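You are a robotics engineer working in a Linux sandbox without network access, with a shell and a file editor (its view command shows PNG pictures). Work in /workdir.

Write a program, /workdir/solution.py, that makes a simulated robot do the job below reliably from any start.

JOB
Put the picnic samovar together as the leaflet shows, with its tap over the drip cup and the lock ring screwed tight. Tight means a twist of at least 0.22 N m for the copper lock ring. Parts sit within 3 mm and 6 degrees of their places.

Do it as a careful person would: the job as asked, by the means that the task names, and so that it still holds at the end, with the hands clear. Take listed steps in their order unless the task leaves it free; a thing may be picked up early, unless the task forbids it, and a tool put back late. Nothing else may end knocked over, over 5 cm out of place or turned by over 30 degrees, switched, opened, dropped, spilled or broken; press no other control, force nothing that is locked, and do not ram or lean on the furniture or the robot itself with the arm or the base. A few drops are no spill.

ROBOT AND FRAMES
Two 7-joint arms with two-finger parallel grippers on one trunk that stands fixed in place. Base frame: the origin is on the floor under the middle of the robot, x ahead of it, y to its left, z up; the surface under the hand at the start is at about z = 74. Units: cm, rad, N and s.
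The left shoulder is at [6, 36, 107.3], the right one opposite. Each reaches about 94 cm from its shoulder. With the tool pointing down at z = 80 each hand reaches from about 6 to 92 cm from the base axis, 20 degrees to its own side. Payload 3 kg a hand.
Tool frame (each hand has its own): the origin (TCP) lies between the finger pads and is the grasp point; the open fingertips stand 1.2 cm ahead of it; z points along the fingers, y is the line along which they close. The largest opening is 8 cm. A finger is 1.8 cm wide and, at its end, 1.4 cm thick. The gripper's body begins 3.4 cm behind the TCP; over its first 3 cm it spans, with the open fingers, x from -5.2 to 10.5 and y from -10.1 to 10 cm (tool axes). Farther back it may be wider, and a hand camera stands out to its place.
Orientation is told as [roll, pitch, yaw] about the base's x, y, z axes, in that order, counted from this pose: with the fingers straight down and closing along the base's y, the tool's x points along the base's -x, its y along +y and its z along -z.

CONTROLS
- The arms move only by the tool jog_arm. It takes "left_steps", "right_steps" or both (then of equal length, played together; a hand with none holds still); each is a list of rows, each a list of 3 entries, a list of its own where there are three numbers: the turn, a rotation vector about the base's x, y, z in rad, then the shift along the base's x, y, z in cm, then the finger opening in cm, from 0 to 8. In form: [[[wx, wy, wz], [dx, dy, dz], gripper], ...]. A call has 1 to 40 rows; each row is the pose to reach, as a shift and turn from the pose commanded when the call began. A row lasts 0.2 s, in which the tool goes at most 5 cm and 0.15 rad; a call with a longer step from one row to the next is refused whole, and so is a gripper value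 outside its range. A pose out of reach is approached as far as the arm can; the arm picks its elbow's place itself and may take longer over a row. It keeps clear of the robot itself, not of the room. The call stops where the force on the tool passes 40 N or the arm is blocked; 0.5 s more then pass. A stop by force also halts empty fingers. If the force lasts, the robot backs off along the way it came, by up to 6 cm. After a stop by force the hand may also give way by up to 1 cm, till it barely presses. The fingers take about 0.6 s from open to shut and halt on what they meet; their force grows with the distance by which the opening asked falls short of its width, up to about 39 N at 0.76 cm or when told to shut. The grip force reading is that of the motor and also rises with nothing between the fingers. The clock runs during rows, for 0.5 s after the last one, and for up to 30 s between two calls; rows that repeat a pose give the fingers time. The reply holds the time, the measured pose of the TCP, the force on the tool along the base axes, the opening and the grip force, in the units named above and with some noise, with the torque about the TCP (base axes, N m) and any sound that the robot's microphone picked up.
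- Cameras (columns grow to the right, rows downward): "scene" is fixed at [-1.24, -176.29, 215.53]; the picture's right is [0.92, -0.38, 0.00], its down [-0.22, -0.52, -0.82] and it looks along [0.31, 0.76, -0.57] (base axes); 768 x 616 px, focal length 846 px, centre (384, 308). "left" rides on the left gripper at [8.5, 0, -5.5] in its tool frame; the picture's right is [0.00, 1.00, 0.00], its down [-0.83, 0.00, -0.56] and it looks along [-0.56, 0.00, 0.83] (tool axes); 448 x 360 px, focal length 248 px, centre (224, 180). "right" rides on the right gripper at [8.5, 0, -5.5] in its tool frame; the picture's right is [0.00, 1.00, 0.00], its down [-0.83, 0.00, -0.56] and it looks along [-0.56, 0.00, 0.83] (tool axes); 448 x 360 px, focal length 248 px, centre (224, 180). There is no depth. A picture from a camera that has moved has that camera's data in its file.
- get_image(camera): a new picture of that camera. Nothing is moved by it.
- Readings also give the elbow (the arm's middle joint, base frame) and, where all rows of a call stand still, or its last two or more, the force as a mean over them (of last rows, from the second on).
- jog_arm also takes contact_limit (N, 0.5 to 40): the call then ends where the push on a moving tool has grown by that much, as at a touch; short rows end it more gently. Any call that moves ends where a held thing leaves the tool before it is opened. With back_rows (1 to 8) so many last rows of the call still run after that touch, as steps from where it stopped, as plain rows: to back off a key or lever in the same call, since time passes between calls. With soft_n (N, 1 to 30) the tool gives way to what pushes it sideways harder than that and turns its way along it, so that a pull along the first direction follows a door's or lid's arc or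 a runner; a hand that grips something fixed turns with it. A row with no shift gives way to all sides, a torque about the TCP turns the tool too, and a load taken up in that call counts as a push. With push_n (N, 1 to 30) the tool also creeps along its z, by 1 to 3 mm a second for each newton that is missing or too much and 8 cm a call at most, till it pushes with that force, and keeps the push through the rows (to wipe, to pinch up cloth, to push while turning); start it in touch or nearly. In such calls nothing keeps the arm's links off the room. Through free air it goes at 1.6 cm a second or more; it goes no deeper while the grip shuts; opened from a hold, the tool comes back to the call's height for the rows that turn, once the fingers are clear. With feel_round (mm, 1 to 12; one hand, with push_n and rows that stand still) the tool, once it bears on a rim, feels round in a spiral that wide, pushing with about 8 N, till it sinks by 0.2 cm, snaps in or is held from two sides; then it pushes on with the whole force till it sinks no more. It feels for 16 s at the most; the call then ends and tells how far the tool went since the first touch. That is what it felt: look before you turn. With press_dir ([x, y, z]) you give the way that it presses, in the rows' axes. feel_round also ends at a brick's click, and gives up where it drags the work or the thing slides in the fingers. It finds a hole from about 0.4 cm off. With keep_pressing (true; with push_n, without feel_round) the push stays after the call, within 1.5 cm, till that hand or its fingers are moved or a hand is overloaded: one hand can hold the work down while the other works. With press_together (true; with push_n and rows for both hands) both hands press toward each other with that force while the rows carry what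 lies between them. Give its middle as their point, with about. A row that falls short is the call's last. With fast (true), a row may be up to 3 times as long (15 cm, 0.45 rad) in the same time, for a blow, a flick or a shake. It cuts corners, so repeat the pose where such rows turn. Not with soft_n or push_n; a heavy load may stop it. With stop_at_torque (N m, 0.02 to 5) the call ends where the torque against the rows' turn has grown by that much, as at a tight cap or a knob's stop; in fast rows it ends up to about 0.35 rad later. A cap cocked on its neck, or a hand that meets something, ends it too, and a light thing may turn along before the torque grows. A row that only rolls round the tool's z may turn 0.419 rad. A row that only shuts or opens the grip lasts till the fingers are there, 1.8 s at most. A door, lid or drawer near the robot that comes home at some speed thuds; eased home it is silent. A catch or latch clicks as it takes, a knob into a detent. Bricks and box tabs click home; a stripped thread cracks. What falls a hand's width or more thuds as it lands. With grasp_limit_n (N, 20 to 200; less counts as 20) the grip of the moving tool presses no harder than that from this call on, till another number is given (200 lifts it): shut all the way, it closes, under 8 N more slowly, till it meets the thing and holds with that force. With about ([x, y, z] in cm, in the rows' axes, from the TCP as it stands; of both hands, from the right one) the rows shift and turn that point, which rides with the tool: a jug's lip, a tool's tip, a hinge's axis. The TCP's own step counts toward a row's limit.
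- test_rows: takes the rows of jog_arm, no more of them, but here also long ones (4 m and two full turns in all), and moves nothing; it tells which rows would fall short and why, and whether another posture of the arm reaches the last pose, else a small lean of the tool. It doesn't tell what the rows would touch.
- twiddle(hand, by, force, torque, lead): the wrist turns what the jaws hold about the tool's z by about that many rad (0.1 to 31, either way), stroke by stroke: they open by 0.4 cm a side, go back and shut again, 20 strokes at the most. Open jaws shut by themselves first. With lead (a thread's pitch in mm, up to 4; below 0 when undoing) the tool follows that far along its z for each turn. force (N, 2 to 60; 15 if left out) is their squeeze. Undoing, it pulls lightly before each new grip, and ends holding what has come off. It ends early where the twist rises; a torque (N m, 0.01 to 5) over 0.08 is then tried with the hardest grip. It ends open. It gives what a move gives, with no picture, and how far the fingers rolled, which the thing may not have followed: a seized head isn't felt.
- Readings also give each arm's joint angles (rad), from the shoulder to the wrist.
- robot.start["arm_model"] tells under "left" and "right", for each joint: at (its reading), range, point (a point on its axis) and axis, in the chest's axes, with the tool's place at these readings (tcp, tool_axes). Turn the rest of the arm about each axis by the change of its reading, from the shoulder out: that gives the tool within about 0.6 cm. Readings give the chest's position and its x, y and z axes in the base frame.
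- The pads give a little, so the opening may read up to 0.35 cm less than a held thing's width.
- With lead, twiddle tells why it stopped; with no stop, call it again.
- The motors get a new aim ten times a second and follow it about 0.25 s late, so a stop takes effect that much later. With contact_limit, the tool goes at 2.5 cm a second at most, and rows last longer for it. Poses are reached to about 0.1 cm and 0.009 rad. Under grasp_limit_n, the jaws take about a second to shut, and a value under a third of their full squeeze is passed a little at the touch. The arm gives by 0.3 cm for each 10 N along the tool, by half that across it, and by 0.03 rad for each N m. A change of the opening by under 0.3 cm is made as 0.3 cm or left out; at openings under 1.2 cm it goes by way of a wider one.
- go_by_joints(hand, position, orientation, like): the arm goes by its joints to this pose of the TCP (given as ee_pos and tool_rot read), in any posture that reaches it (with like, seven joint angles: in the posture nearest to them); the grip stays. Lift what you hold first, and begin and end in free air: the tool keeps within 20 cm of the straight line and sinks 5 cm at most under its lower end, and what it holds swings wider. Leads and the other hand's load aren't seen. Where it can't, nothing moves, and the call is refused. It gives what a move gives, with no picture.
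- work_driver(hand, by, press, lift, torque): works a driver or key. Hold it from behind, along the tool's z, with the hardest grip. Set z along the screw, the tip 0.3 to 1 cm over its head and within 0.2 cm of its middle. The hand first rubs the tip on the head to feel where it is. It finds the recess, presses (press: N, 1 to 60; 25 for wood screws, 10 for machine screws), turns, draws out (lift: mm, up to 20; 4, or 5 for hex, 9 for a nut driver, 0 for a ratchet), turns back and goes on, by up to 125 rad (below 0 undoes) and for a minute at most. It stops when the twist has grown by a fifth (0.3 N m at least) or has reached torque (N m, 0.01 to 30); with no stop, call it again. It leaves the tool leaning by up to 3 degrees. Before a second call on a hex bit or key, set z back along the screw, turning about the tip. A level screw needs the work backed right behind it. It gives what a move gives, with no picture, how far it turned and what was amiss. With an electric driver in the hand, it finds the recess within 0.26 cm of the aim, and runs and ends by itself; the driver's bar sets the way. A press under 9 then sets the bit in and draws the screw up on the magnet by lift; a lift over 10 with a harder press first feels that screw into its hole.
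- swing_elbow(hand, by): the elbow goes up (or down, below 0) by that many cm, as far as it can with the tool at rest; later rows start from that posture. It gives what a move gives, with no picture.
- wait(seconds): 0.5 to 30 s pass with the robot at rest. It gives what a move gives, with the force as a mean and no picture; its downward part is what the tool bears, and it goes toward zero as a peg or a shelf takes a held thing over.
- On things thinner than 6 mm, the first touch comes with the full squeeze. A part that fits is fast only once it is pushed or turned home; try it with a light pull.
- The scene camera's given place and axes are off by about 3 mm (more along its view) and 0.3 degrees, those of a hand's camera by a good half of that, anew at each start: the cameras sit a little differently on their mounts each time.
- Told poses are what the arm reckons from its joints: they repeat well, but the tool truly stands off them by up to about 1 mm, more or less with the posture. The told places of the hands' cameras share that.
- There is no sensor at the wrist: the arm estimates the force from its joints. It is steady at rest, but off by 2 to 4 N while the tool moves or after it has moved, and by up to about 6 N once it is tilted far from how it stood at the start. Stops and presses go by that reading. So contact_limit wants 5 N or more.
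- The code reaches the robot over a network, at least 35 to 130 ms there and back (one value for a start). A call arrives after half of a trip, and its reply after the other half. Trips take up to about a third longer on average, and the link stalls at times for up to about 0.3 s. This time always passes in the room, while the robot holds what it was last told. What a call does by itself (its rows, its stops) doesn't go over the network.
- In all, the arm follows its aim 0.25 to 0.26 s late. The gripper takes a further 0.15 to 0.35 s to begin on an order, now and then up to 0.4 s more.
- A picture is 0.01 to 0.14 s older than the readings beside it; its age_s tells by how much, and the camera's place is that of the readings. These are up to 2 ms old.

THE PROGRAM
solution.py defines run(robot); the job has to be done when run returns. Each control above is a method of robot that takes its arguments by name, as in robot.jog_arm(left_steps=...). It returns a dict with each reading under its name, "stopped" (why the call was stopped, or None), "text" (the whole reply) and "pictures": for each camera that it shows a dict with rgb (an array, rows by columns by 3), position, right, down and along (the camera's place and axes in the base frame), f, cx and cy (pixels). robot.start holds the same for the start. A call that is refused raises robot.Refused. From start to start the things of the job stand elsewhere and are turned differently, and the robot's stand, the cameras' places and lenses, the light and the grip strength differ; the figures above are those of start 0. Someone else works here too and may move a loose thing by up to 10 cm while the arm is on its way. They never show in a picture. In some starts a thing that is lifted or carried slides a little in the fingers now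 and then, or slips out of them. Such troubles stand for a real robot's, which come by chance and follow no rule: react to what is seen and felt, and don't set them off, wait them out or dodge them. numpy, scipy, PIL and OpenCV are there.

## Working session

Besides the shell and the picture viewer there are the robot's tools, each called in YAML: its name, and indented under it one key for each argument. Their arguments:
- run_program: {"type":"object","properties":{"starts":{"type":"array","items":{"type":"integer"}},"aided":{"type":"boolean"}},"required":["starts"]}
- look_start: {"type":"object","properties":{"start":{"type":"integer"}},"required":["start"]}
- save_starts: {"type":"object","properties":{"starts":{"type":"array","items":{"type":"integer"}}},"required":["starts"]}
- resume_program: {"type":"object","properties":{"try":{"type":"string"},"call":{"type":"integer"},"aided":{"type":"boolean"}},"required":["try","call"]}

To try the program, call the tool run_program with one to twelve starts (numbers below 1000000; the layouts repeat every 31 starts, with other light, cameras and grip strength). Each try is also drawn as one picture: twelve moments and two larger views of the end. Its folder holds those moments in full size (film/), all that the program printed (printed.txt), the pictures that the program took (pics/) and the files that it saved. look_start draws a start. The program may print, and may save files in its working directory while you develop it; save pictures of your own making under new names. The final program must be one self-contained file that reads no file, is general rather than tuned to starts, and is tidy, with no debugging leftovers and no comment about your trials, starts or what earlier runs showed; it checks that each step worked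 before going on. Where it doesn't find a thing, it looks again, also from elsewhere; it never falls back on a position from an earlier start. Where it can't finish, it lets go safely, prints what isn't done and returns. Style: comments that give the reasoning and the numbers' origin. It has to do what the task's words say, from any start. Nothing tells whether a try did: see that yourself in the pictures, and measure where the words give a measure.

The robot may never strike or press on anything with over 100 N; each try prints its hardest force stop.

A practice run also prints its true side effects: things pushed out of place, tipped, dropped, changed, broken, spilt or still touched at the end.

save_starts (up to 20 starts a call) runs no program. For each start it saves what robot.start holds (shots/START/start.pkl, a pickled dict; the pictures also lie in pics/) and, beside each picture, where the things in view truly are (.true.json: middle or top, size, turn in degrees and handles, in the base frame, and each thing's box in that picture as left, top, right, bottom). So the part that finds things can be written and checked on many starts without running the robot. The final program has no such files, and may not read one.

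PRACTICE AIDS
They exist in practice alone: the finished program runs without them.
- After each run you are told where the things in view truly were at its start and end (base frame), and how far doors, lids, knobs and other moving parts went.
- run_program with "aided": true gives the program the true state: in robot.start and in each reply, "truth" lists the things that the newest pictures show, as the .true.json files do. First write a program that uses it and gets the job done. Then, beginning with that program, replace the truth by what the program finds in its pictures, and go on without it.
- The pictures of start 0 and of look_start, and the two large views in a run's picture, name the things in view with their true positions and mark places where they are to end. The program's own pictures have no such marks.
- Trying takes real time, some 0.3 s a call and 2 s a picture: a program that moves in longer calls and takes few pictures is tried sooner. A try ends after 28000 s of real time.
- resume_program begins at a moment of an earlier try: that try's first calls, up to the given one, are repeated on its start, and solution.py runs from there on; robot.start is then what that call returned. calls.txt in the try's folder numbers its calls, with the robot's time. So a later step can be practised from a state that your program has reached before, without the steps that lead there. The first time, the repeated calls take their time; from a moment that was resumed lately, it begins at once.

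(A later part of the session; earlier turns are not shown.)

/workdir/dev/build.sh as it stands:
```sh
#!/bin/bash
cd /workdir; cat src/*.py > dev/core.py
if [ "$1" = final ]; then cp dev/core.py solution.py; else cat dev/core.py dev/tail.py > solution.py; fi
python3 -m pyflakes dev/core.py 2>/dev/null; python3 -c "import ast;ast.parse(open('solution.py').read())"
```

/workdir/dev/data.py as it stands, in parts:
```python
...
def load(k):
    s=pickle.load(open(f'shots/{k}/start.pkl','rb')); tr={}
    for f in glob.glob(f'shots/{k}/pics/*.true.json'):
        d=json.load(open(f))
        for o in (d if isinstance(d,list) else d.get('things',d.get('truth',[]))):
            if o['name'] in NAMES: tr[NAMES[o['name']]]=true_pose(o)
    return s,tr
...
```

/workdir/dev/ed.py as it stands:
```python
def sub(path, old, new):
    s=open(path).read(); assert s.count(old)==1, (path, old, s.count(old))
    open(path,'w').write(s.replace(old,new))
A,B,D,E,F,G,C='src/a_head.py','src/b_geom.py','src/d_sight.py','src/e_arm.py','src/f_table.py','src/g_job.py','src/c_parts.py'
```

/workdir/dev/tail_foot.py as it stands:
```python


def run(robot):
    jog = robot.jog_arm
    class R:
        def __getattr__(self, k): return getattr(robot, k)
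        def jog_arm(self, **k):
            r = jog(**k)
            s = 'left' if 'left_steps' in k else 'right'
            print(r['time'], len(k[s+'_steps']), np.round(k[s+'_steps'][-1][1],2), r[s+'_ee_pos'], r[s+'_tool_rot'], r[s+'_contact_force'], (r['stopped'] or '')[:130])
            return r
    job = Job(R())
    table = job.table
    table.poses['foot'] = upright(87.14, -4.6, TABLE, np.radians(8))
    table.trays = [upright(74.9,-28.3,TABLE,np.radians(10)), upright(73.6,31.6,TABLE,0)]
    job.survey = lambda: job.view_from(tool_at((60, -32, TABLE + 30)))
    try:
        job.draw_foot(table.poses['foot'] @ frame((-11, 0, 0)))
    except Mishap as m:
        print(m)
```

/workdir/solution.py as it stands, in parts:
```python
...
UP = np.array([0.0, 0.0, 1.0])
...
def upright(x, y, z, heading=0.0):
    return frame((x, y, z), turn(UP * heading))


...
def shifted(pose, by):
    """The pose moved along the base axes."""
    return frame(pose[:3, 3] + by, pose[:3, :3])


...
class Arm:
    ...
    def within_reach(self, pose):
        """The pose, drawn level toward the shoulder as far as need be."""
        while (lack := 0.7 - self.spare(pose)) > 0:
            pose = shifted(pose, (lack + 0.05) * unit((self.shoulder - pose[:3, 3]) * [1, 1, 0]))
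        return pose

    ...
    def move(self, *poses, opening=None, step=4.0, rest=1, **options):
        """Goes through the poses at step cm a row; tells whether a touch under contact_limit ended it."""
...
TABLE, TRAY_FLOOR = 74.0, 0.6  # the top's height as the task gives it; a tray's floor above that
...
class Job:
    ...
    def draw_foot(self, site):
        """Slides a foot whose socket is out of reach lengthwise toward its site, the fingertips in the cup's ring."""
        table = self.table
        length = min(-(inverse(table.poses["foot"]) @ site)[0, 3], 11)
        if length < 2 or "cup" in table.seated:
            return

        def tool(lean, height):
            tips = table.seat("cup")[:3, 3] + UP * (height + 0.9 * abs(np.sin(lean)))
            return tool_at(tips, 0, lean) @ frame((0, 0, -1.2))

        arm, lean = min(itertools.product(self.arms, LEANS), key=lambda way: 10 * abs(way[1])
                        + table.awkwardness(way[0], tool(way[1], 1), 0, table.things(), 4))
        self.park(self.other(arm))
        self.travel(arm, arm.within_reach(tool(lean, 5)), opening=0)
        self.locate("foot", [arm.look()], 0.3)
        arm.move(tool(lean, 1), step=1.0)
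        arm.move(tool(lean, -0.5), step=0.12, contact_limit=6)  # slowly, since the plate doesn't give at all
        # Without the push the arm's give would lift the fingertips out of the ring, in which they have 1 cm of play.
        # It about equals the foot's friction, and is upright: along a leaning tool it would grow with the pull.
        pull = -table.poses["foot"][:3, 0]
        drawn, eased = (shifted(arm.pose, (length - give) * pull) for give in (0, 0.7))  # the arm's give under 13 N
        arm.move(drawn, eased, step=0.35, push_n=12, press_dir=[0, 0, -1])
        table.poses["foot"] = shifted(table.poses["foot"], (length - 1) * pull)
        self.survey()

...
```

```bash
cd /workdir && python3 - <<'EOF'
import sys; sys.path.insert(0,'dev')
from ed import *
sub(G,'''        table.poses["foot"] = shifted(table.poses["foot"], (length - 1) * pull)
''','''        table.poses["foot"] = shifted(table.poses["foot"], (length - 1.7) * pull)
        arm.move(arm.within_reach(shifted(arm.pose, UP * 2)), step=0.7)
''')
sub('dev/tail_foot.py',"    job.survey =","    table.poses['pot'] = upright(76.8,-21.9,TABLE+0.6,np.radians(10))\n    job.survey =")
EOF
sh dev/build.sh final && cp solution.py dev/solution_v5.py; diff dev/solution_v4.py dev/solution_v5.py; cat dev/tail_foot.py >> solution.py
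```

```text
1992c1992
<         arm.feel(tool(lean, -0.5))
---
>         arm.move(tool(lean, -0.5), step=0.12, contact_limit=6)  # slowly, since the plate doesn't give at all
1993a1994
>         # It about equals the foot's friction, and is upright: along a leaning tool it would grow with the pull.
1995,1996c1996,1999
<         arm.move(shifted(arm.pose, length * pull), step=0.3, push_n=6)
<         table.poses["foot"] = shifted(table.poses["foot"], (length - 1) * pull)
---
>         drawn, eased = (shifted(arm.pose, (length - give) * pull) for give in (0, 0.7))  # the arm's give under 13 N
>         arm.move(drawn, eased, step=0.35, push_n=12, press_dir=[0, 0, -1])
>         table.poses["foot"] = shifted(table.poses["foot"], (length - 1.7) * pull)
>         arm.move(arm.within_reach(shifted(arm.pose, UP * 2)), step=0.7)
```

resume_program:
  try: "091_start210"
  call: 29

```text
start 210: the program ran to its end; ended at 100 s after 13 calls; force stops 0; side effects: none; picture: runs/102_start210/film.png
truly, at the start (base frame, cm): samovar foot middle [74.5, -3.1, 77.0], turned -85.0 degrees; ash drawer middle [64.3, -25.6, 75.6], turned -80.0 degrees; samovar tank middle [76.7, 35.6, 82.5], turned -90.0 degrees; iron grate middle [72.5, 23.1, 76.0], turned -90.0 degrees; samovar ring lid middle [84.4, -32.7, 75.9], turned -80.0 degrees; tap key middle [63.5, 23.2, 77.2], turned -90.0 degrees; brass drip cup middle [63.0, 30.2, 75.9], turned -90.0 degrees; samovar crown middle [74.9, -36.4, 76.1], turned -80.0 degrees; blue china cover middle [66.5, -37.5, 76.1], turned -80.0 degrees; blue china pot middle [76.8, -21.6, 77.5], turned -80.0 degrees; copper lock ring middle [62.8, 38.7, 75.2], turned -90.0 degrees; china teapot tray middle [74.9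, -28.3, 74.7], turned -80.0 degrees; samovar tank tray middle [73.6, 31.6, 74.9], turned -90.0 degrees
truly, at the end (base frame, cm): samovar foot middle [73.8, -6.8, 77.0], turned -83.0 degrees; ash drawer middle [64.3, -25.6, 75.6], turned -80.0 degrees; samovar tank middle [76.7, 35.6, 82.5], turned -90.0 degrees; iron grate middle [72.5, 23.1, 76.0], turned -90.0 degrees; samovar ring lid middle [84.4, -32.7, 75.9], turned -80.0 degrees; tap key middle [63.5, 23.2, 77.2], turned -90.0 degrees; brass drip cup middle [63.0, 30.2, 75.9], turned -90.0 degrees; samovar crown middle [74.9, -36.4, 76.1], turned -80.0 degrees; blue china cover middle [66.5, -37.5, 76.1], turned -80.0 degrees; blue china pot middle [76.8, -21.6, 77.5], turned -80.0 degrees; copper lock ring middle [62.8, 38.7, 75.2], turned -90.0 degrees; china teapot tray middle [74.9, -28.3, 74.7], turned -80.0 degrees; samovar tank tray middle [73.6, 31.6, 74.9], turned -90.0 degrees
73.1 11 [-14.02  39.04   1.05] [45.92, 40.02, 105.02] [-0.007, -0.003, 0.002] [1.2, -0.3, -1.3] 
74.0 2 [ 0.08 -0.02 -0.02] [46.07, 39.99, 105.01] [0.007, 0.005, 0.0] [0.1, 0.3, 0.3] 
77.3 12 [ 29.72  33.96 -14.1 ] [75.61, -6.14, 90.9] [-0.007, -0.602, 0.004] [-1.2, -3.1, -0.8] 
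79.3 7 [ -0.02   0.01 -10.  ] [75.62, -6.12, 80.86] [0.002, -0.595, -0.004] [-2.6, -2.8, -0.2] 
81.2 5 [ 0.03 -0.06 -3.96] [75.66, -6.18, 76.92] [0.002, -0.602, 0.005] [-1.0, -2.3, 0.0] 
84.4 14 [-0.01  0.   -1.52] [75.65, -6.13, 75.92] [0.0, -0.602, -0.003] [-0.4, -3.6, -0.2] stopped in row 13 (right hand): the force on the tool changed by as much as was asked; the commanded pose now lies on the row's li
92.0 35 [-10.2   -1.45  -0.  ] [65.58, -7.65, 75.95] [0.004, -0.608, -0.007] [1.7, -3.2, 11.0] 
93.3 4 [0. 0. 2.] [65.4, -7.6, 77.33] [0.0, -0.602, -0.004] [-0.5, 0.5, -0.5] 
95.4 7 [ 0.    0.   18.87] [65.37, -7.61, 96.24] [0.0, -0.6, -0.004] [-0.6, -2.1, -1.7] 
98.2 7 [ -5.37 -24.39   7.76] [60.09, -31.99, 103.98] [-0.002, -0.005, 0.003] [-2.0, -1.8, 0.2] 
99.9 2 [-0.09 -0.01  0.02] [59.98, -31.96, 103.99] [0.0, 0.007, 0.004] [0.1, -1.9, 0.4]
```

```bash
cd /workdir && cp dev/solution_v5.py solution.py; sed -n '/def awkwardness/,/^    def plan/p' src/f_table.py | head -60
```

```text
    def awkwardness(self, arm, tool, opening, things, rise):
        """How ill the pose suits the arm, which has to rise that far from it; infinite where it can't be taken."""
        twist = arm.sign * (arm.angles(tool)[0] - arm.bearing(tool))
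        spare = min(arm.spare(tool), arm.spare(shifted(tool, UP * rise)))
        if not arm.TWIST[0] < twist < arm.TWIST[1] or spare < 0.4:
            return np.inf
        tips = skin_of(fingers(tool, opening), 0.4)
        body = np.r_[skin_of([(PALM, tool)], 0.8), arm.forearm(tool)]
        # The fingers have to pass close by; the rest of the hand is less well known, and kept farther off.
        gaps = np.array([clearance(tips, things), clearance(body, things), body[:, 2].min() - TABLE])
        if (gaps < [0.0, 0.35, 1.0]).any() or rise and overhung([(PALM, tool), *fingers(tool, opening)], things):
            return np.inf
        beyond = body[body[:, 2] < TABLE + 25, 0].max(initial=0) - self.span()[1]  # the leaflet stands there
        return (3 * (np.maximum([1.0, 2.0, 2.0] - gaps, 0) ** 2).sum() + 0.3 * max(0, 3 - spare) ** 2
                + 0.4 * twist ** 2 + 0.2 * max(0, beyond) ** 2)

    def plan(self, name, goal, arms, tries=6):
```

```bash
cd /workdir && python3 - <<'EOF'
import sys; sys.path.insert(0,'dev')
from ed import *
sub(G,'''        table.poses["foot"] = shifted(table.poses["foot"], (length - 1.7) * pull)
''','''        table.poses["foot"] = shifted(table.poses["foot"], (length - 1.7) * pull)  # less the play and the give
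''')
EOF
sh dev/build.sh final && cp solution.py dev/solution_v5.py && rm -rf dev/src_v5 && cp -r src dev/src_v5; sed -n '/def draw_foot/,/def stand_up/p' solution.py; awk 'length>120' solution.py | wc -l; md5sum solution.py
```

```text
    def draw_foot(self, site):
        """Slides a foot whose socket is out of reach lengthwise toward its site, the fingertips in the cup's ring."""
        table = self.table
        length = min(-(inverse(table.poses["foot"]) @ site)[0, 3], 11)
        if length < 2 or "cup" in table.seated:
            return

        def tool(lean, height):
            tips = table.seat("cup")[:3, 3] + UP * (height + 0.9 * abs(np.sin(lean)))
            return tool_at(tips, 0, lean) @ frame((0, 0, -1.2))

        arm, lean = min(itertools.product(self.arms, LEANS), key=lambda way: 10 * abs(way[1])
                        + table.awkwardness(way[0], tool(way[1], 1), 0, table.things(), 4))
        self.park(self.other(arm))
        self.travel(arm, arm.within_reach(tool(lean, 5)), opening=0)
        self.locate("foot", [arm.look()], 0.3)
        arm.move(tool(lean, 1), step=1.0)
        arm.move(tool(lean, -0.5), step=0.12, contact_limit=6)  # slowly, since the plate doesn't give at all
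        # Without the push the arm's give would lift the fingertips out of the ring, in which they have 1 cm of play.
        # It about equals the foot's friction, and is upright: along a leaning tool it would grow with the pull.
        pull = -table.poses["foot"][:3, 0]
        drawn, eased = (shifted(arm.pose, (length - give) * pull) for give in (0, 0.7))  # the arm's give under 13 N
        arm.move(drawn, eased, step=0.35, push_n=12, press_dir=[0, 0, -1])
        table.poses["foot"] = shifted(table.poses["foot"], (length - 1.7) * pull)  # less the play and the give
        arm.move(arm.within_reach(shifted(arm.pose, UP * 2)), step=0.7)
        self.survey()

    def stand_up(self, name):
0
1e5ade85c434fcf8d3d5c1c72431489d  solution.py
```

run_program:
  starts: [212,213,214,215,216,217,218,219,220,221,222,223]

```text
start 212: the program ran to its end; ended at 703 s after 406 calls; force stops 0; side effects: none; picture: runs/103_start212/film.png
truly, at the start (base frame, cm): samovar foot middle [74.3, -0.6, 77.0], turned -75.0 degrees; ash drawer middle [64.0, -22.0, 75.6], turned -91.0 degrees; samovar tank middle [76.2, 37.4, 82.5], turned -87.0 degrees; iron grate middle [72.8, 24.7, 76.0], turned -87.0 degrees; samovar ring lid middle [82.3, -32.9, 75.9], turned -91.0 degrees; tap key middle [63.8, 24.2, 77.2], turned -87.0 degrees; brass drip cup middle [62.9, 31.1, 75.9], turned -87.0 degrees; samovar crown middle [72.3, -34.7, 76.1], turned -91.0 degrees; blue china cover middle [63.8, -34.1, 76.1], turned -91.0 degrees; blue china pot middle [77.0, -20.6, 77.5], turned -91.0 degrees; copper lock ring middle [62.1, 39.6, 75.2], turned -87.0 degrees; china teapot tray middle [73.9, -26.7, 74.7], turned -91.0 degrees; samovar tank tray middle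 [73.3, 33.2, 74.9], turned -87.0 degrees
truly, at the end (base frame, cm): samovar foot middle [68.6, 5.3, 77.0], turned -95.0 degrees; ash drawer middle [72.7, 2.8, 75.4], turned -95.0 degrees; samovar tank middle [70.0, 5.1, 87.1], turned -95.0 degrees; samovar ring lid middle [72.9, 4.8, 91.2], turned -40.0 degrees; tap key middle [64.4, 5.7, 84.4], turned -98.0 degrees; brass drip cup middle [62.0, 5.8, 75.7], turned -76.0 degrees; samovar crown middle [72.9, 4.8, 95.2], turned -126.0 degrees; blue china cover middle [72.9, 4.8, 102.6], turned -66.0 degrees; blue china pot middle [72.9, 5.0, 98.8], turned -95.0 degrees; copper lock ring middle [72.9, 4.9, 93.1], turned -114.0 degrees; china teapot tray middle [73.9, -26.7, 74.7], turned -91.0 degrees
the grate slipped out of the fingers; trying again

start 213: the program ran to its end; ended at 723 s after 404 calls; force stops 0; side effects: none; picture: runs/103_start213/film.png
truly, at the start (base frame, cm): samovar foot middle [72.4, -12.1, 77.0], turned -72.0 degrees; ash drawer middle [65.7, -37.8, 75.6], turned -92.0 degrees; samovar tank middle [77.3, 23.5, 82.5], turned -83.0 degrees; iron grate middle [74.7, 10.6, 76.0], turned -83.0 degrees; samovar ring lid middle [83.9, -48.9, 75.9], turned -92.0 degrees; tap key middle [65.8, 9.5, 77.2], turned -83.0 degrees; brass drip cup middle [64.4, 16.4, 75.9], turned -83.0 degrees; samovar crown middle [73.9, -50.6, 76.1], turned -92.0 degrees; blue china cover middle [65.4, -49.9, 76.1], turned -92.0 degrees; blue china pot middle [78.8, -36.6, 77.5], turned -92.0 degrees; copper lock ring middle [63.1, 24.8, 75.2], turned -83.0 degrees; samovar tank tray middle [74.7, 19.2, 74.9], turned -83.0 degrees
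truly, at the end (base frame, cm): samovar foot middle [67.8, -6.8, 77.0], turned -86.0 degrees; ash drawer middle [72.1, -8.7, 75.4], turned -86.0 degrees; samovar tank middle [69.1, -6.9, 87.1], turned -86.0 degrees; samovar ring lid middle [72.0, -6.7, 91.2], turned -58.0 degrees; tap key middle [63.5, -7.3, 84.4], turned -86.0 degrees; brass drip cup middle [61.2, -7.3, 75.7], turned -94.0 degrees; samovar crown middle [72.0, -6.7, 95.2], turned -13.0 degrees; blue china cover middle [72.0, -6.8, 102.6], turned -58.0 degrees; blue china pot middle [72.0, -6.6, 98.8], turned -85.0 degrees; copper lock ring middle [72.0, -6.7, 93.1], turned -102.0 degrees
the drawer is not where it was; trying again

start 214: the program ran to its end; ended at 695 s after 384 calls; force stops 0; side effects: none; picture: runs/103_start214/film.png
truly, at the start (base frame, cm): samovar foot middle [78.8, -9.4, 77.0], turned -92.0 degrees; ash drawer middle [62.4, -29.5, 75.6], turned -90.0 degrees; samovar tank middle [77.4, 33.0, 82.5], turned -85.0 degrees; iron grate middle [74.5, 20.1, 76.0], turned -85.0 degrees; samovar ring lid middle [80.9, -39.9, 75.9], turned -90.0 degrees; tap key middle [65.5, 19.3, 77.2], turned -85.0 degrees; brass drip cup middle [64.4, 26.2, 75.9], turned -85.0 degrees; samovar crown middle [71.0, -41.9, 76.1], turned -90.0 degrees; blue china cover middle [62.5, -41.5, 76.1], turned -90.0 degrees; blue china pot middle [75.3, -27.7, 77.5], turned -90.0 degrees; copper lock ring middle [63.3, 34.6, 75.2], turned -85.0 degrees; china teapot tray middle [72.4, -33.9, 74.7], turned -90.0 degrees; samovar tank tray middle [74.7, 28.7, 74.9], turned -85.0 degrees
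truly, at the end (base frame, cm): samovar foot middle [71.5, -0.9, 77.0], turned -104.0 degrees; ash drawer middle [74.9, -4.4, 75.4], turned -104.0 degrees; samovar tank middle [72.7, -1.2, 87.1], turned -106.0 degrees; samovar ring lid middle [75.6, -2.0, 91.2], turned -45.0 degrees; tap key middle [67.4, 0.3, 84.4], turned -106.0 degrees; brass drip cup middle [65.0, 0.7, 75.7], turned -84.0 degrees; samovar crown middle [75.6, -2.0, 95.2], turned 0.0 degrees; blue china cover middle [75.7, -1.9, 102.6], turned -60.0 degrees; blue china pot middle [75.6, -1.7, 98.8], turned -105.0 degrees; copper lock ring middle [75.5, -2.0, 93.1], turned -123.0 degrees; china teapot tray middle [72.4, -33.9, 74.7], turned -90.0 degrees; samovar tank tray middle [74.7, 28.7, 74.9], turned -85.0 degrees

start 215: the program ran to its end; ended at 658 s after 367 calls; force stops 0; side effects: none; picture: runs/103_start215/film.png
truly, at the start (base frame, cm): samovar foot middle [74.1, -5.0, 77.0], turned -112.0 degrees; ash drawer middle [66.3, -33.7, 75.6], turned -93.0 degrees; samovar tank middle [77.4, 28.4, 82.5], turned -79.0 degrees; iron grate middle [75.7, 15.4, 76.0], turned -79.0 degrees; samovar ring lid middle [84.4, -45.1, 75.9], turned -93.0 degrees; tap key middle [66.9, 13.7, 77.2], turned -79.0 degrees; brass drip cup middle [65.1, 20.5, 75.9], turned -79.0 degrees; samovar crown middle [74.3, -46.6, 76.1], turned -93.0 degrees; blue china cover middle [65.8, -45.8, 76.1], turned -93.0 degrees; blue china pot middle [79.4, -32.6, 77.5], turned -93.0 degrees; copper lock ring middle [63.2, 28.8, 75.2], turned -79.0 degrees; samovar tank tray middle [75.1, 23.9, 74.9], turned -79.0 degrees; china teapot tray middle [76.1, -38.7, 74.7], turned -93.0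 degrees
truly, at the end (base frame, cm): samovar foot middle [69.6, -4.0, 77.0], turned -105.0 degrees; ash drawer middle [73.1, -7.2, 75.4], turned -105.0 degrees; samovar tank middle [70.8, -4.5, 87.1], turned -104.0 degrees; samovar ring lid middle [73.7, -5.2, 91.2], turned -47.0 degrees; tap key middle [65.4, -3.1, 84.4], turned -103.0 degrees; brass drip cup middle [63.2, -2.3, 75.7], turned -94.0 degrees; samovar crown middle [73.7, -5.2, 95.2], turned -2.0 degrees; blue china cover middle [73.7, -5.2, 102.6], turned -47.0 degrees; blue china pot middle [73.7, -5.0, 98.8], turned -104.0 degrees; copper lock ring middle [73.6, -5.2, 93.1], turned -116.0 degrees; china teapot tray middle [76.1, -38.7, 74.7], turned -93.0 degrees; samovar tank tray middle [75.1, 23.9, 74.9], turned -79.0 degrees

start 216: the program ran to its end; ended at 644 s after 364 calls; force stops 0; side effects: none; picture: runs/103_start216/film.png
truly, at the start (base frame, cm): samovar foot middle [78.4, 0.1, 77.0], turned -82.0 degrees; ash drawer middle [64.5, -23.2, 75.6], turned -95.0 degrees; samovar tank middle [76.6, 34.0, 82.5], turned -86.0 degrees; iron grate middle [73.3, 21.3, 76.0], turned -86.0 degrees; samovar ring lid middle [82.0, -35.4, 75.9], turned -95.0 degrees; tap key middle [64.3, 20.7, 77.2], turned -86.0 degrees; brass drip cup middle [63.4, 27.6, 75.9], turned -86.0 degrees; samovar crown middle [71.8, -36.5, 76.1], turned -95.0 degrees; blue china cover middle [63.4, -35.2, 76.1], turned -95.0 degrees; blue china pot middle [77.6, -22.7, 77.5], turned -95.0 degrees; copper lock ring middle [62.5, 36.1, 75.2], turned -86.0 degrees; samovar tank tray middle [73.8, 29.8, 74.9], turned -86.0 degrees; china teapot tray middle [74.0, -28.6, 74.7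], turned -95.0 degrees
truly, at the end (base frame, cm): samovar foot middle [69.5, 4.2, 77.0], turned -96.0 degrees; ash drawer middle [73.4, 1.6, 75.4], turned -96.0 degrees; samovar tank middle [70.9, 3.9, 87.1], turned -96.0 degrees; samovar ring lid middle [73.8, 3.6, 91.2], turned -53.0 degrees; tap key middle [65.3, 4.4, 84.4], turned -97.0 degrees; brass drip cup middle [62.9, 4.8, 75.7], turned -92.0 degrees; samovar crown middle [73.8, 3.6, 95.2], turned -112.0 degrees; blue china cover middle [73.7, 3.6, 102.6], turned -71.0 degrees; blue china pot middle [73.8, 3.9, 98.8], turned -96.0 degrees; copper lock ring middle [73.8, 3.6, 93.1], turned -110.0 degrees; china teapot tray middle [74.0, -28.6, 74.7], turned -95.0 degrees; samovar tank tray middle [73.8, 29.8, 74.9], turned -86.0 degrees

start 217: the program ran to its end; ended at 796 s after 422 calls; force stops 0; side effects: none; picture: runs/103_start217/film.png
truly, at the start (base frame, cm): samovar foot middle [72.1, 0.0, 77.0], turned -93.0 degrees; ash drawer middle [63.3, -31.0, 75.6], turned -87.0 degrees; samovar tank middle [77.9, 32.2, 82.5], turned -91.0 degrees; iron grate middle [73.6, 19.8, 76.0], turned -91.0 degrees; samovar ring lid middle [82.3, -40.5, 75.9], turned -87.0 degrees; tap key middle [64.6, 20.0, 77.2], turned -91.0 degrees; brass drip cup middle [64.2, 27.0, 75.9], turned -91.0 degrees; samovar crown middle [72.4, -43.0, 76.1], turned -87.0 degrees; blue china cover middle [63.9, -43.0, 76.1], turned -87.0 degrees; blue china pot middle [76.1, -28.6, 77.5], turned -87.0 degrees; copper lock ring middle [64.1, 35.5, 75.2], turned -91.0 degrees; samovar tank tray middle [74.7, 28.3, 74.9], turned -91.0 degrees; china teapot tray middle [73.5, -35.0, 74.7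], turned -87.0 degrees
truly, at the end (base frame, cm): samovar foot middle [70.6, 0.4, 77.0], turned -100.0 degrees; ash drawer middle [74.3, -2.4, 75.4], turned -100.0 degrees; samovar tank middle [71.9, 0.1, 87.1], turned -100.0 degrees; samovar ring lid middle [74.8, -0.3, 91.2], turned -69.0 degrees; tap key middle [66.4, 1.1, 84.4], turned -101.0 degrees; brass drip cup middle [64.0, 1.5, 75.7], turned -161.0 degrees; samovar crown middle [74.8, -0.4, 95.2], turned -6.0 degrees; blue china cover middle [74.7, -0.4, 102.6], turned -67.0 degrees; blue china pot middle [74.8, -0.2, 98.8], turned -100.0 degrees; copper lock ring middle [74.8, -0.4, 93.1], turned -123.0 degrees; china teapot tray middle [73.5, -35.0, 74.7], turned -87.0 degrees; samovar tank tray middle [74.7, 28.3, 74.9], turned -91.0 degrees
the drawer is not where it was; trying again

start 218: the program ran to its end; ended at 649 s after 367 calls; force stops 0; side effects: none; picture: runs/103_start218/film.png
truly, at the start (base frame, cm): samovar foot middle [80.5, -6.1, 77.0], turned -109.0 degrees; ash drawer middle [64.3, -38.1, 75.6], turned -82.0 degrees; samovar tank middle [76.2, 23.5, 82.5], turned -89.0 degrees; iron grate middle [72.3, 10.9, 76.0], turned -89.0 degrees; samovar ring lid middle [84.0, -46.1, 75.9], turned -82.0 degrees; tap key middle [63.3, 10.8, 77.2], turned -89.0 degrees; brass drip cup middle [62.7, 17.8, 75.9], turned -89.0 degrees; samovar crown middle [74.3, -49.4, 76.1], turned -82.0 degrees; blue china cover middle [65.9, -50.0, 76.1], turned -82.0 degrees; blue china pot middle [76.9, -34.7, 77.5], turned -82.0 degrees; copper lock ring middle [62.3, 26.3, 75.2], turned -89.0 degrees; samovar tank tray middle [73.2, 19.4, 74.9], turned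 -89.0 degrees
truly, at the end (base frame, cm): samovar foot middle [71.3, -2.0, 77.0], turned -102.0 degrees; ash drawer middle [75.0, -4.9, 75.4], turned -102.0 degrees; samovar tank middle [72.6, -2.3, 87.1], turned -102.0 degrees; samovar ring lid middle [75.4, -2.9, 91.2], turned -49.0 degrees; tap key middle [67.1, -1.2, 84.4], turned -101.0 degrees; brass drip cup middle [64.9, -0.6, 75.7], turned -86.0 degrees; samovar crown middle [75.4, -2.9, 95.2], turned -5.0 degrees; blue china cover middle [75.3, -2.9, 102.6], turned -49.0 degrees; blue china pot middle [75.4, -2.7, 98.8], turned -102.0 degrees; copper lock ring middle [75.4, -2.9, 93.1], turned -110.0 degrees; samovar tank tray middle [73.2, 19.4, 74.9], turned -89.0 degrees; china teapot tray middle [74.8, -41.3, 74.7], turned -82.0 degrees

start 219: the program ran to its end; ended at 835 s after 486 calls; force stops 0; side effects: none; picture: runs/103_start219/film.png
truly, at the start (base frame, cm): samovar foot middle [72.3, 0.2, 77.0], turned -91.0 degrees; ash drawer middle [65.6, -29.9, 75.6], turned -86.0 degrees; samovar tank middle [77.8, 32.0, 82.5], turned -82.0 degrees; iron grate middle [75.5, 19.0, 76.0], turned -82.0 degrees; samovar ring lid middle [84.8, -39.0, 75.9], turned -86.0 degrees; tap key middle [66.6, 17.7, 77.2], turned -82.0 degrees; brass drip cup middle [65.1, 24.6, 75.9], turned -82.0 degrees; samovar crown middle [75.0, -41.8, 76.1], turned -86.0 degrees; blue china cover middle [66.5, -41.9, 76.1], turned -86.0 degrees; blue china pot middle [78.4, -27.3, 77.5], turned -86.0 degrees; copper lock ring middle [63.6, 33.0, 75.2], turned -82.0 degrees; samovar tank tray middle [75.3, 27.6, 74.9], turned -82.0 degrees
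truly, at the end (base frame, cm): samovar foot middle [71.0, 0.8, 77.0], turned -98.0 degrees; ash drawer middle [74.8, -2.0, 75.4], turned -98.0 degrees; samovar tank middle [72.3, 0.5, 87.1], turned -98.0 degrees; samovar ring lid middle [75.3, 0.1, 91.2], turned -75.0 degrees; tap key middle [66.8, 1.3, 84.4], turned -100.0 degrees; brass drip cup middle [64.4, 1.7, 75.7], turned -165.0 degrees; samovar crown middle [75.2, 0.0, 95.2], turned -5.0 degrees; blue china cover middle [75.3, 0.0, 102.6], turned -64.0 degrees; blue china pot middle [75.3, 0.2, 98.8], turned -98.0 degrees; copper lock ring middle [75.2, 0.1, 93.1], turned -113.0 degrees; china teapot tray middle [75.9, -33.7, 74.7], turned -86.0 degrees; samovar tank tray middle [75.3, 27.6, 74.9], turned -82.0 degrees
the lid slipped out of the fingers; trying again

start 220: the program ran to its end; ended at 942 s after 510 calls; force stops 0; side effects: none; picture: runs/103_start220/film.png
truly, at the start (base frame, cm): samovar foot middle [79.9, 2.2, 77.0], turned -108.0 degrees; ash drawer middle [64.5, -28.9, 75.6], turned -91.0 degrees; samovar tank middle [76.3, 31.7, 82.5], turned -88.0 degrees; iron grate middle [72.8, 19.0, 76.0], turned -88.0 degrees; samovar ring lid middle [82.9, -39.7, 75.9], turned -91.0 degrees; tap key middle [63.8, 18.7, 77.2], turned -88.0 degrees; brass drip cup middle [63.0, 25.6, 75.9], turned -88.0 degrees; samovar crown middle [72.9, -41.6, 76.1], turned -91.0 degrees; blue china cover middle [64.4, -41.0, 76.1], turned -91.0 degrees; blue china pot middle [77.5, -27.4, 77.5], turned -91.0 degrees; copper lock ring middle [62.3, 34.1, 75.2], turned -88.0 degrees; china teapot tray middle [74.5, -33.6, 74.7], turned -91.0 degrees; samovar tank tray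 middle [73.4, 27.6, 74.9], turned -88.0 degrees
truly, at the end (base frame, cm): samovar foot middle [70.9, 1.8, 77.0], turned -101.0 degrees; ash drawer middle [74.5, -1.4, 75.4], turned -102.0 degrees; samovar tank middle [72.2, 1.3, 87.1], turned -101.0 degrees; samovar ring lid middle [75.1, 0.7, 91.2], turned -41.0 degrees; tap key middle [66.7, 2.4, 84.4], turned -101.0 degrees; brass drip cup middle [64.4, 3.0, 75.7], turned -84.0 degrees; samovar crown middle [75.0, 0.9, 95.2], turned 3.0 degrees; blue china cover middle [74.9, 0.8, 102.6], turned -56.0 degrees; blue china pot middle [75.0, 1.0, 98.8], turned -100.0 degrees; copper lock ring middle [75.1, 0.8, 93.1], turned -122.0 degrees; samovar tank tray middle [73.4, 27.5, 74.9], turned -88.0 degrees; china teapot tray middle [74.5, -33.6, 74.7], turned -91.0 degrees
the tank slipped out of the fingers; trying again

start 221: the program ran to its end; ended at 1394 s after 748 calls; force stops 1, the hardest at 40 N; side effects: none; picture: runs/103_start221/film.png
truly, at the start (base frame, cm): samovar foot middle [69.7, -4.3, 77.0], turned -91.0 degrees; ash drawer middle [64.5, -28.5, 75.6], turned -92.0 degrees; samovar tank middle [76.7, 32.5, 82.5], turned -92.0 degrees; iron grate middle [72.1, 20.2, 76.0], turned -92.0 degrees; samovar ring lid middle [82.7, -39.6, 75.9], turned -92.0 degrees; tap key middle [63.1, 20.5, 77.2], turned -92.0 degrees; brass drip cup middle [62.9, 27.5, 75.9], turned -92.0 degrees; samovar crown middle [72.6, -41.3, 76.1], turned -92.0 degrees; blue china cover middle [64.1, -40.6, 76.1], turned -92.0 degrees; blue china pot middle [77.5, -27.2, 77.5], turned -92.0 degrees; copper lock ring middle [63.0, 36.0, 75.2], turned -92.0 degrees; samovar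 tank tray middle [73.5, 28.6, 74.9], turned -92.0 degrees; china teapot tray middle [74.3, -33.4, 74.7], turned -92.0 degrees
truly, at the end (base frame, cm): samovar foot middle [68.8, 5.4, 77.0], turned -81.0 degrees; ash drawer middle [73.4, 4.0, 75.4], turned -81.0 degrees; samovar tank middle [70.2, 5.5, 87.1], turned -81.0 degrees; samovar ring lid middle [73.1, 6.0, 91.2], turned -85.0 degrees; tap key middle [64.6, 4.6, 84.4], turned -79.0 degrees; brass drip cup middle [62.3, 4.3, 75.7], turned -157.0 degrees; samovar crown middle [73.0, 6.0, 95.2], turned -109.0 degrees; blue china cover middle [73.0, 6.1, 102.6], turned -84.0 degrees; blue china pot middle [73.1, 6.2, 98.8], turned -81.0 degrees; copper lock ring middle [73.1, 5.9, 93.1], turned -122.0 degrees; china teapot tray middle [73.9, -24.2, 74.7], turned -109.0 degrees
the right arm was held up: out of reach; trying again
the drawer does not go into its seat; trying again
the lid slipped out of the fingers; trying again

start 222: the program ran to its end; ended at 705 s after 386 calls; force stops 0; side effects: none; picture: runs/103_start222/film.png
truly, at the start (base frame, cm): samovar foot middle [71.1, -1.8, 77.0], turned -97.0 degrees; ash drawer middle [64.2, -28.2, 75.6], turned -96.0 degrees; samovar tank middle [77.4, 31.0, 82.5], turned -93.0 degrees; iron grate middle [72.6, 18.7, 76.0], turned -93.0 degrees; samovar ring lid middle [81.5, -40.7, 75.9], turned -96.0 degrees; tap key middle [63.6, 19.2, 77.2], turned -93.0 degrees; brass drip cup middle [63.5, 26.3, 75.9], turned -93.0 degrees; samovar crown middle [71.3, -41.6, 76.1], turned -96.0 degrees; blue china cover middle [62.9, -40.2, 76.1], turned -96.0 degrees; blue china pot middle [77.3, -28.0, 77.5], turned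 -96.0 degrees; copper lock ring middle [63.7, 34.8, 75.2], turned -93.0 degrees; samovar tank tray middle [74.1, 27.2, 74.9], turned -93.0 degrees; china teapot tray middle [73.7, -33.8, 74.7], turned -96.0 degrees
truly, at the end (base frame, cm): samovar foot middle [70.9, -2.0, 77.0], turned -95.0 degrees; ash drawer middle [74.8, -4.6, 75.4], turned -95.0 degrees; samovar tank middle [72.3, -2.2, 87.1], turned -97.0 degrees; samovar ring lid middle [75.2, -2.6, 91.2], turned -55.0 degrees; tap key middle [66.7, -1.5, 84.4], turned -96.0 degrees; brass drip cup middle [64.2, -1.5, 75.7], turned -172.0 degrees; samovar crown middle [75.1, -2.4, 95.2], turned -117.0 degrees; blue china cover middle [75.0, -2.5, 102.6], turned -73.0 degrees; blue china pot middle [75.0, -2.3, 98.8], turned -96.0 degrees; copper lock ring middle [75.1, -2.5, 93.1], turned -117.0 degrees; china teapot tray middle [73.7, -33.8, 74.7], turned -96.0 degrees
the ring is not where it was; trying again

start 223: the program ran to its end; ended at 706 s after 395 calls; force stops 0; side effects: none; picture: runs/103_start223/film.png
truly, at the start (base frame, cm): samovar foot middle [77.3, -12.2, 77.0], turned -74.0 degrees; ash drawer middle [69.5, -34.6, 75.6], turned -95.0 degrees; samovar tank middle [81.5, 28.2, 82.5], turned -88.0 degrees; iron grate middle [77.9, 15.5, 76.0], turned -88.0 degrees; samovar ring lid middle [87.1, -46.6, 75.9], turned -95.0 degrees; tap key middle [68.9, 15.1, 77.2], turned -88.0 degrees; brass drip cup middle [68.2, 22.1, 75.9], turned -88.0 degrees; samovar crown middle [76.9, -47.8, 76.1], turned -95.0 degrees; blue china cover middle [68.5, -46.6, 76.1], turned -95.0 degrees; blue china pot middle [82.6, -34.0, 77.5], turned -95.0 degrees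; copper lock ring middle [67.5, 30.6, 75.2], turned -88.0 degrees; samovar tank tray middle [78.6, 24.0, 74.9], turned -88.0 degrees; china teapot tray middle [79.1, -39.9, 74.7], turned -95.0 degrees
truly, at the end (base frame, cm): samovar foot middle [71.3, -1.9, 77.0], turned -93.0 degrees; ash drawer middle [75.3, -4.4, 75.4], turned -94.0 degrees; samovar tank middle [72.6, -2.1, 87.1], turned -95.0 degrees; samovar ring lid middle [75.5, -2.3, 91.2], turned -44.0 degrees; tap key middle [67.0, -1.6, 84.4], turned -95.0 degrees; brass drip cup middle [64.6, -1.7, 75.7], turned -83.0 degrees; samovar crown middle [75.4, -2.2, 95.2], turned -9.0 degrees; blue china cover middle [75.4, -2.2, 102.6], turned -54.0 degrees; blue china pot middle [75.4, -2.0, 98.8], turned -94.0 degrees; copper lock ring middle [75.5, -2.3, 93.1], turned -130.0 degrees
```

View /workdir/runs/103_start221/film.png

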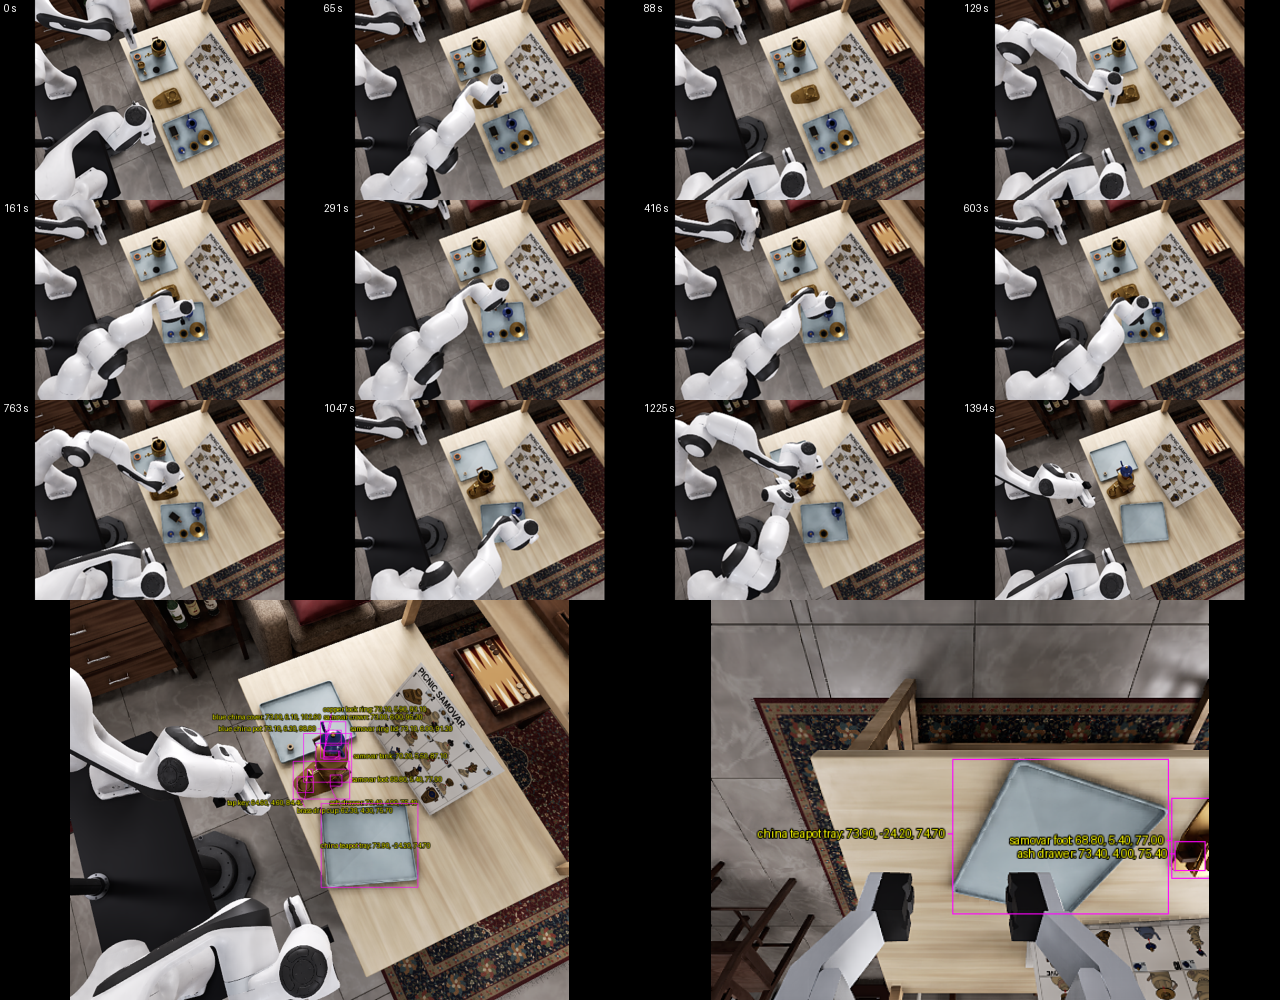

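```bash
cd /workdir && ls runs/103_start221/film; ls runs/103_start221/pics/*.png | wc -l; grep -n get_image runs/103_start221/calls.txt | awk '{printf "%s@%s ", $1, $2}' | sed 's/[0-9]*://g' | fold -w 220; echo; cat dev/mont.py; ls runs/103_start221/pics/*.png | xargs -n1 basename | tr '\n' ' ' | fold -w 220
```

```text
00_0s.png
01_65s.png
02_88s.png
03_129s.png
04_161s.png
05_291s.png
06_416s.png
07_603s.png
08_763s.png
09_1047s.png
10_1225s.png
11_1394s.png
167
3@2.7 6@5.5 11@12.0 16@52.0 18@55.3 20@58.0 24@62.3 37@82.7 42@95.8 44@99.2 46@101.6 49@105.3 57@120.0 59@121.9 64@128.6 70@140.7 72@143.5 74@145.5 77@149.5 85@161.6 87@163.5 97@178.7 100@182.2 106@190.2 109@214.5 112@22
0.8 115@224.7 118@230.7 121@234.4 124@238.1 127@249.8 130@253.5 133@257.2 136@291.7 139@295.4 142@299.2 145@329.8 148@333.6 151@337.4 154@348.0 157@351.8 160@355.6 163@365.1 196@407.7 198@410.4 200@413.2 204@417.4 213@42
8.5 221@438.6 224@442.5 227@446.2 243@474.5 245@477.3 247@479.6 251@484.0 259@493.1 267@503.4 270@507.1 273@510.9 276@544.2 278@547.4 280@549.0 283@552.6 290@561.2 298@573.5 300@576.3 302@578.4 306@583.1 314@593.8 316@59
5.7 322@602.6 329@616.6 350@653.1 353@655.9 358@661.9 363@693.1 366@696.8 369@700.5 375@726.3 378@760.4 380@763.2 382@765.3 386@769.2 399@790.9 404@803.1 406@805.9 408@808.0 411@811.5 419@822.1 421@824.0 426@836.0 432@84
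9.5 434@852.4 436@854.2 439@857.8 447@869.2 449@871.0 454@878.6 458@883.7 460@887.0 462@889.5 465@893.7 472@904.6 474@906.7 481@916.9 484@922.1 486@924.9 488@927.2 491@931.9 499@941.8 501@943.6 509@957.1 513@963.2 519@97
7.5 521@980.3 523@982.1 526@986.1 537@1002.6 540@1005.4 545@1011.4 550@1028.4 553@1032.3 556@1036.1 559@1046.6 561@1049.5 563@1051.2 566@1055.2 574@1070.2 576@1072.1 581@1082.5 587@1095.2 589@1098.2 591@1100.0 597@1109.0
 599@1110.9 604@1118.4 607@1121.4 612@1130.8 621@1145.5 657@1248.0 660@1253.6 663@1258.3 666@1263.4 672@1274.7 674@1277.5 676@1279.7 679@1283.8 687@1297.5 689@1299.4 694@1306.8 697@1312.5 699@1315.6 701@1317.2 704@1320.3
 711@1332.2 713@1334.0 722@1349.8 727@1361.4 729@1364.2 731@1366.7 736@1375.7 738@1378.9 743@1385.6 748@1394.2 
import sys,glob
from PIL import Image,ImageDraw
def mont(ims,cols,out,scale=1,labels=None):
    ims=[m if isinstance(m,Image.Image) else Image.fromarray(m) for m in ims]
    w=int(max(m.width for m in ims)*scale); h=int(max(m.height for m in ims)*scale)
    M=Image.new('RGB',(w*cols,h*((len(ims)+cols-1)//cols)))
    for i,m in enumerate(ims):
        m=m.resize((int(m.width*scale),int(m.height*scale)),Image.LANCZOS)
        if labels: ImageDraw.Draw(m).text((3,3),str(labels[i]),fill=(255,0,0))
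        M.paste(m,(w*(i%cols),h*(i//cols)))
    M.save(out)
if __name__=='__main__':
    out,cols,scale=sys.argv[1],int(sys.argv[2]),float(sys.argv[3])
    mont([Image.open(f).convert('RGB') for f in sys.argv[4:]],cols,out,scale,[f.split('/')[-1] for f in sys.argv[4:]])
000_left.png 000_right.png 000_scene.png 003_right.png 007_left.png 013_left.png 020_right.png 022_right.png 025_right.png 029_left.png 046_right.png 053_left.png 055_left.png 058_left.png 061_right.png 071_left.png 074_
left.png 080_left.png 087_right.png 089_right.png 092_right.png 095_left.png 105_right.png 107_right.png 118_right.png 122_left.png 128_left.png 132_right.png 135_left.png 138_right.png 142_right.png 145_right.png 148_ri
ght.png 152_right.png 155_right.png 158_right.png 162_right.png 165_right.png 168_right.png 172_right.png 175_right.png 178_right.png 182_right.png 185_right.png 188_right.png 191_right.png 225_right.png 227_right.png 22
9_right.png 234_left.png 243_right.png 252_right.png 255_right.png 258_right.png 275_right.png 277_right.png 279_right.png 283_left.png 292_right.png 300_right.png 303_right.png 306_right.png 310_right.png 312_right.png 
314_right.png 317_left.png 324_right.png 333_right.png 335_right.png 337_right.png 341_left.png 349_right.png 351_right.png 358_right.png 365_right.png 387_right.png 390_left.png 395_left.png 401_right.png 404_right.png 
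407_right.png 414_left.png 417_left.png 420_left.png 422_left.png 426_right.png 439_left.png 444_right.png 447_right.png 449_right.png 452_left.png 460_right.png 462_right.png 467_right.png 474_left.png 476_left.png 478_
left.png 481_right.png 489_left.png 491_left.png 496_left.png 500_left.png 502_left.png 504_left.png 507_right.png 515_left.png 517_left.png 524_left.png 527_left.png 529_left.png 531_left.png 534_right.png 542_left.png 
545_left.png 553_left.png 557_left.png 563_right.png 565_right.png 567_right.png 570_left.png 582_right.png 585_left.png 590_left.png 595_right.png 598_right.png 601_right.png 605_right.png 607_right.png 609_right.png 61
2_left.png 620_right.png 622_right.png 627_right.png 633_left.png 635_left.png 637_left.png 644_left.png 646_left.png 651_left.png 654_left.png 659_right.png 668_left.png 706_left.png 709_left.png 712_left.png 715_left.p
ng 721_right.png 723_right.png 725_right.png 728_left.png 737_right.png 739_right.png 744_right.png 747_right.png 749_right.png 751_right.png 754_left.png 761_right.png 763_right.png 772_left.png 778_right.png 780_right.
png 782_right.png 787_right.png 789_right.png 794_right.png 799_left.png 
```

```bash
cd /workdir/runs/103_start221/pics && python3 /workdir/dev/mont.py /workdir/dev/a.png 3 1.1 061_right.png 087_right.png 089_right.png 092_right.png 095_left.png 105_right.png 107_right.png 118_right.png 128_left.png; sed -n 64,98p ../calls.txt | tr '\n' ';'; for f in 087_right 089_right 092_right 095_left 105_right 107_right; do python3 -c "
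import json;d=json.load(open('$f.json'));print('$f',{k:v for k,v in d.items() if k in('position','along','right')})"; done
```

```text
64 128.6 s get_image;65 130.6 s jog_arm;66 133.6 s jog_arm;67 134.6 s jog_arm;68 138.0 s jog_arm;69 140.6 s jog_arm;70 140.7 s get_image;71 143.4 s jog_arm;72 143.5 s get_image;73 145.4 s jog_arm;74 145.5 s get_image;75 148.4 s jog_arm;76 149.4 s jog_arm;77 149.5 s get_image;78 152.4 s jog_arm;79 153.4 s jog_arm;80 155.2 s jog_arm;81 156.3 s jog_arm;82 157.5 s jog_arm;83 160.2 s jog_arm;84 161.5 s jog_arm;85 161.6 s get_image;86 163.4 s jog_arm;87 163.5 s get_image;88 165.4 s jog_arm;89 167.2 s jog_arm;90 168.4 s jog_arm;91 169.3 s jog_arm;92 170.9 s jog_arm;93 173.1 s jog_arm;94 174.4 s jog_arm;95 177.6 s jog_arm;96 178.6 s jog_arm;97 178.7 s get_image;98 181.1 s jog_arm;087_right {'position': [64.06, -41.62, 86.53], 'right': [-0.9996, 0.0271, -0.0042], 'along': [0.0223, 0.7153, -0.6985]}
089_right {'position': [64.29, -41.4, 82.36], 'right': [-0.9998, 0.0183, 0.001], 'along': [0.0122, 0.7092, -0.7049]}
092_right {'position': [64.14, -41.57, 79.77], 'right': [-0.9998, 0.0192, 0.006], 'along': [0.0095, 0.7175, -0.6964]}
095_left {'position': [44.86, 12.95, 115.45], 'right': [0.566, 0.8244, -0.0058], 'along': [0.462, -0.3229, -0.8261]}
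105_right {'position': [71.52, -23.59, 83.11], 'right': [-0.9928, 0.1198, 0.0024], 'along': [0.0843, 0.7129, -0.6962]}
107_right {'position': [71.57, -22.96, 81.87], 'right': [-0.9918, 0.1278, -0.0059], 'along': [0.0882, 0.6501, -0.7547]}
```

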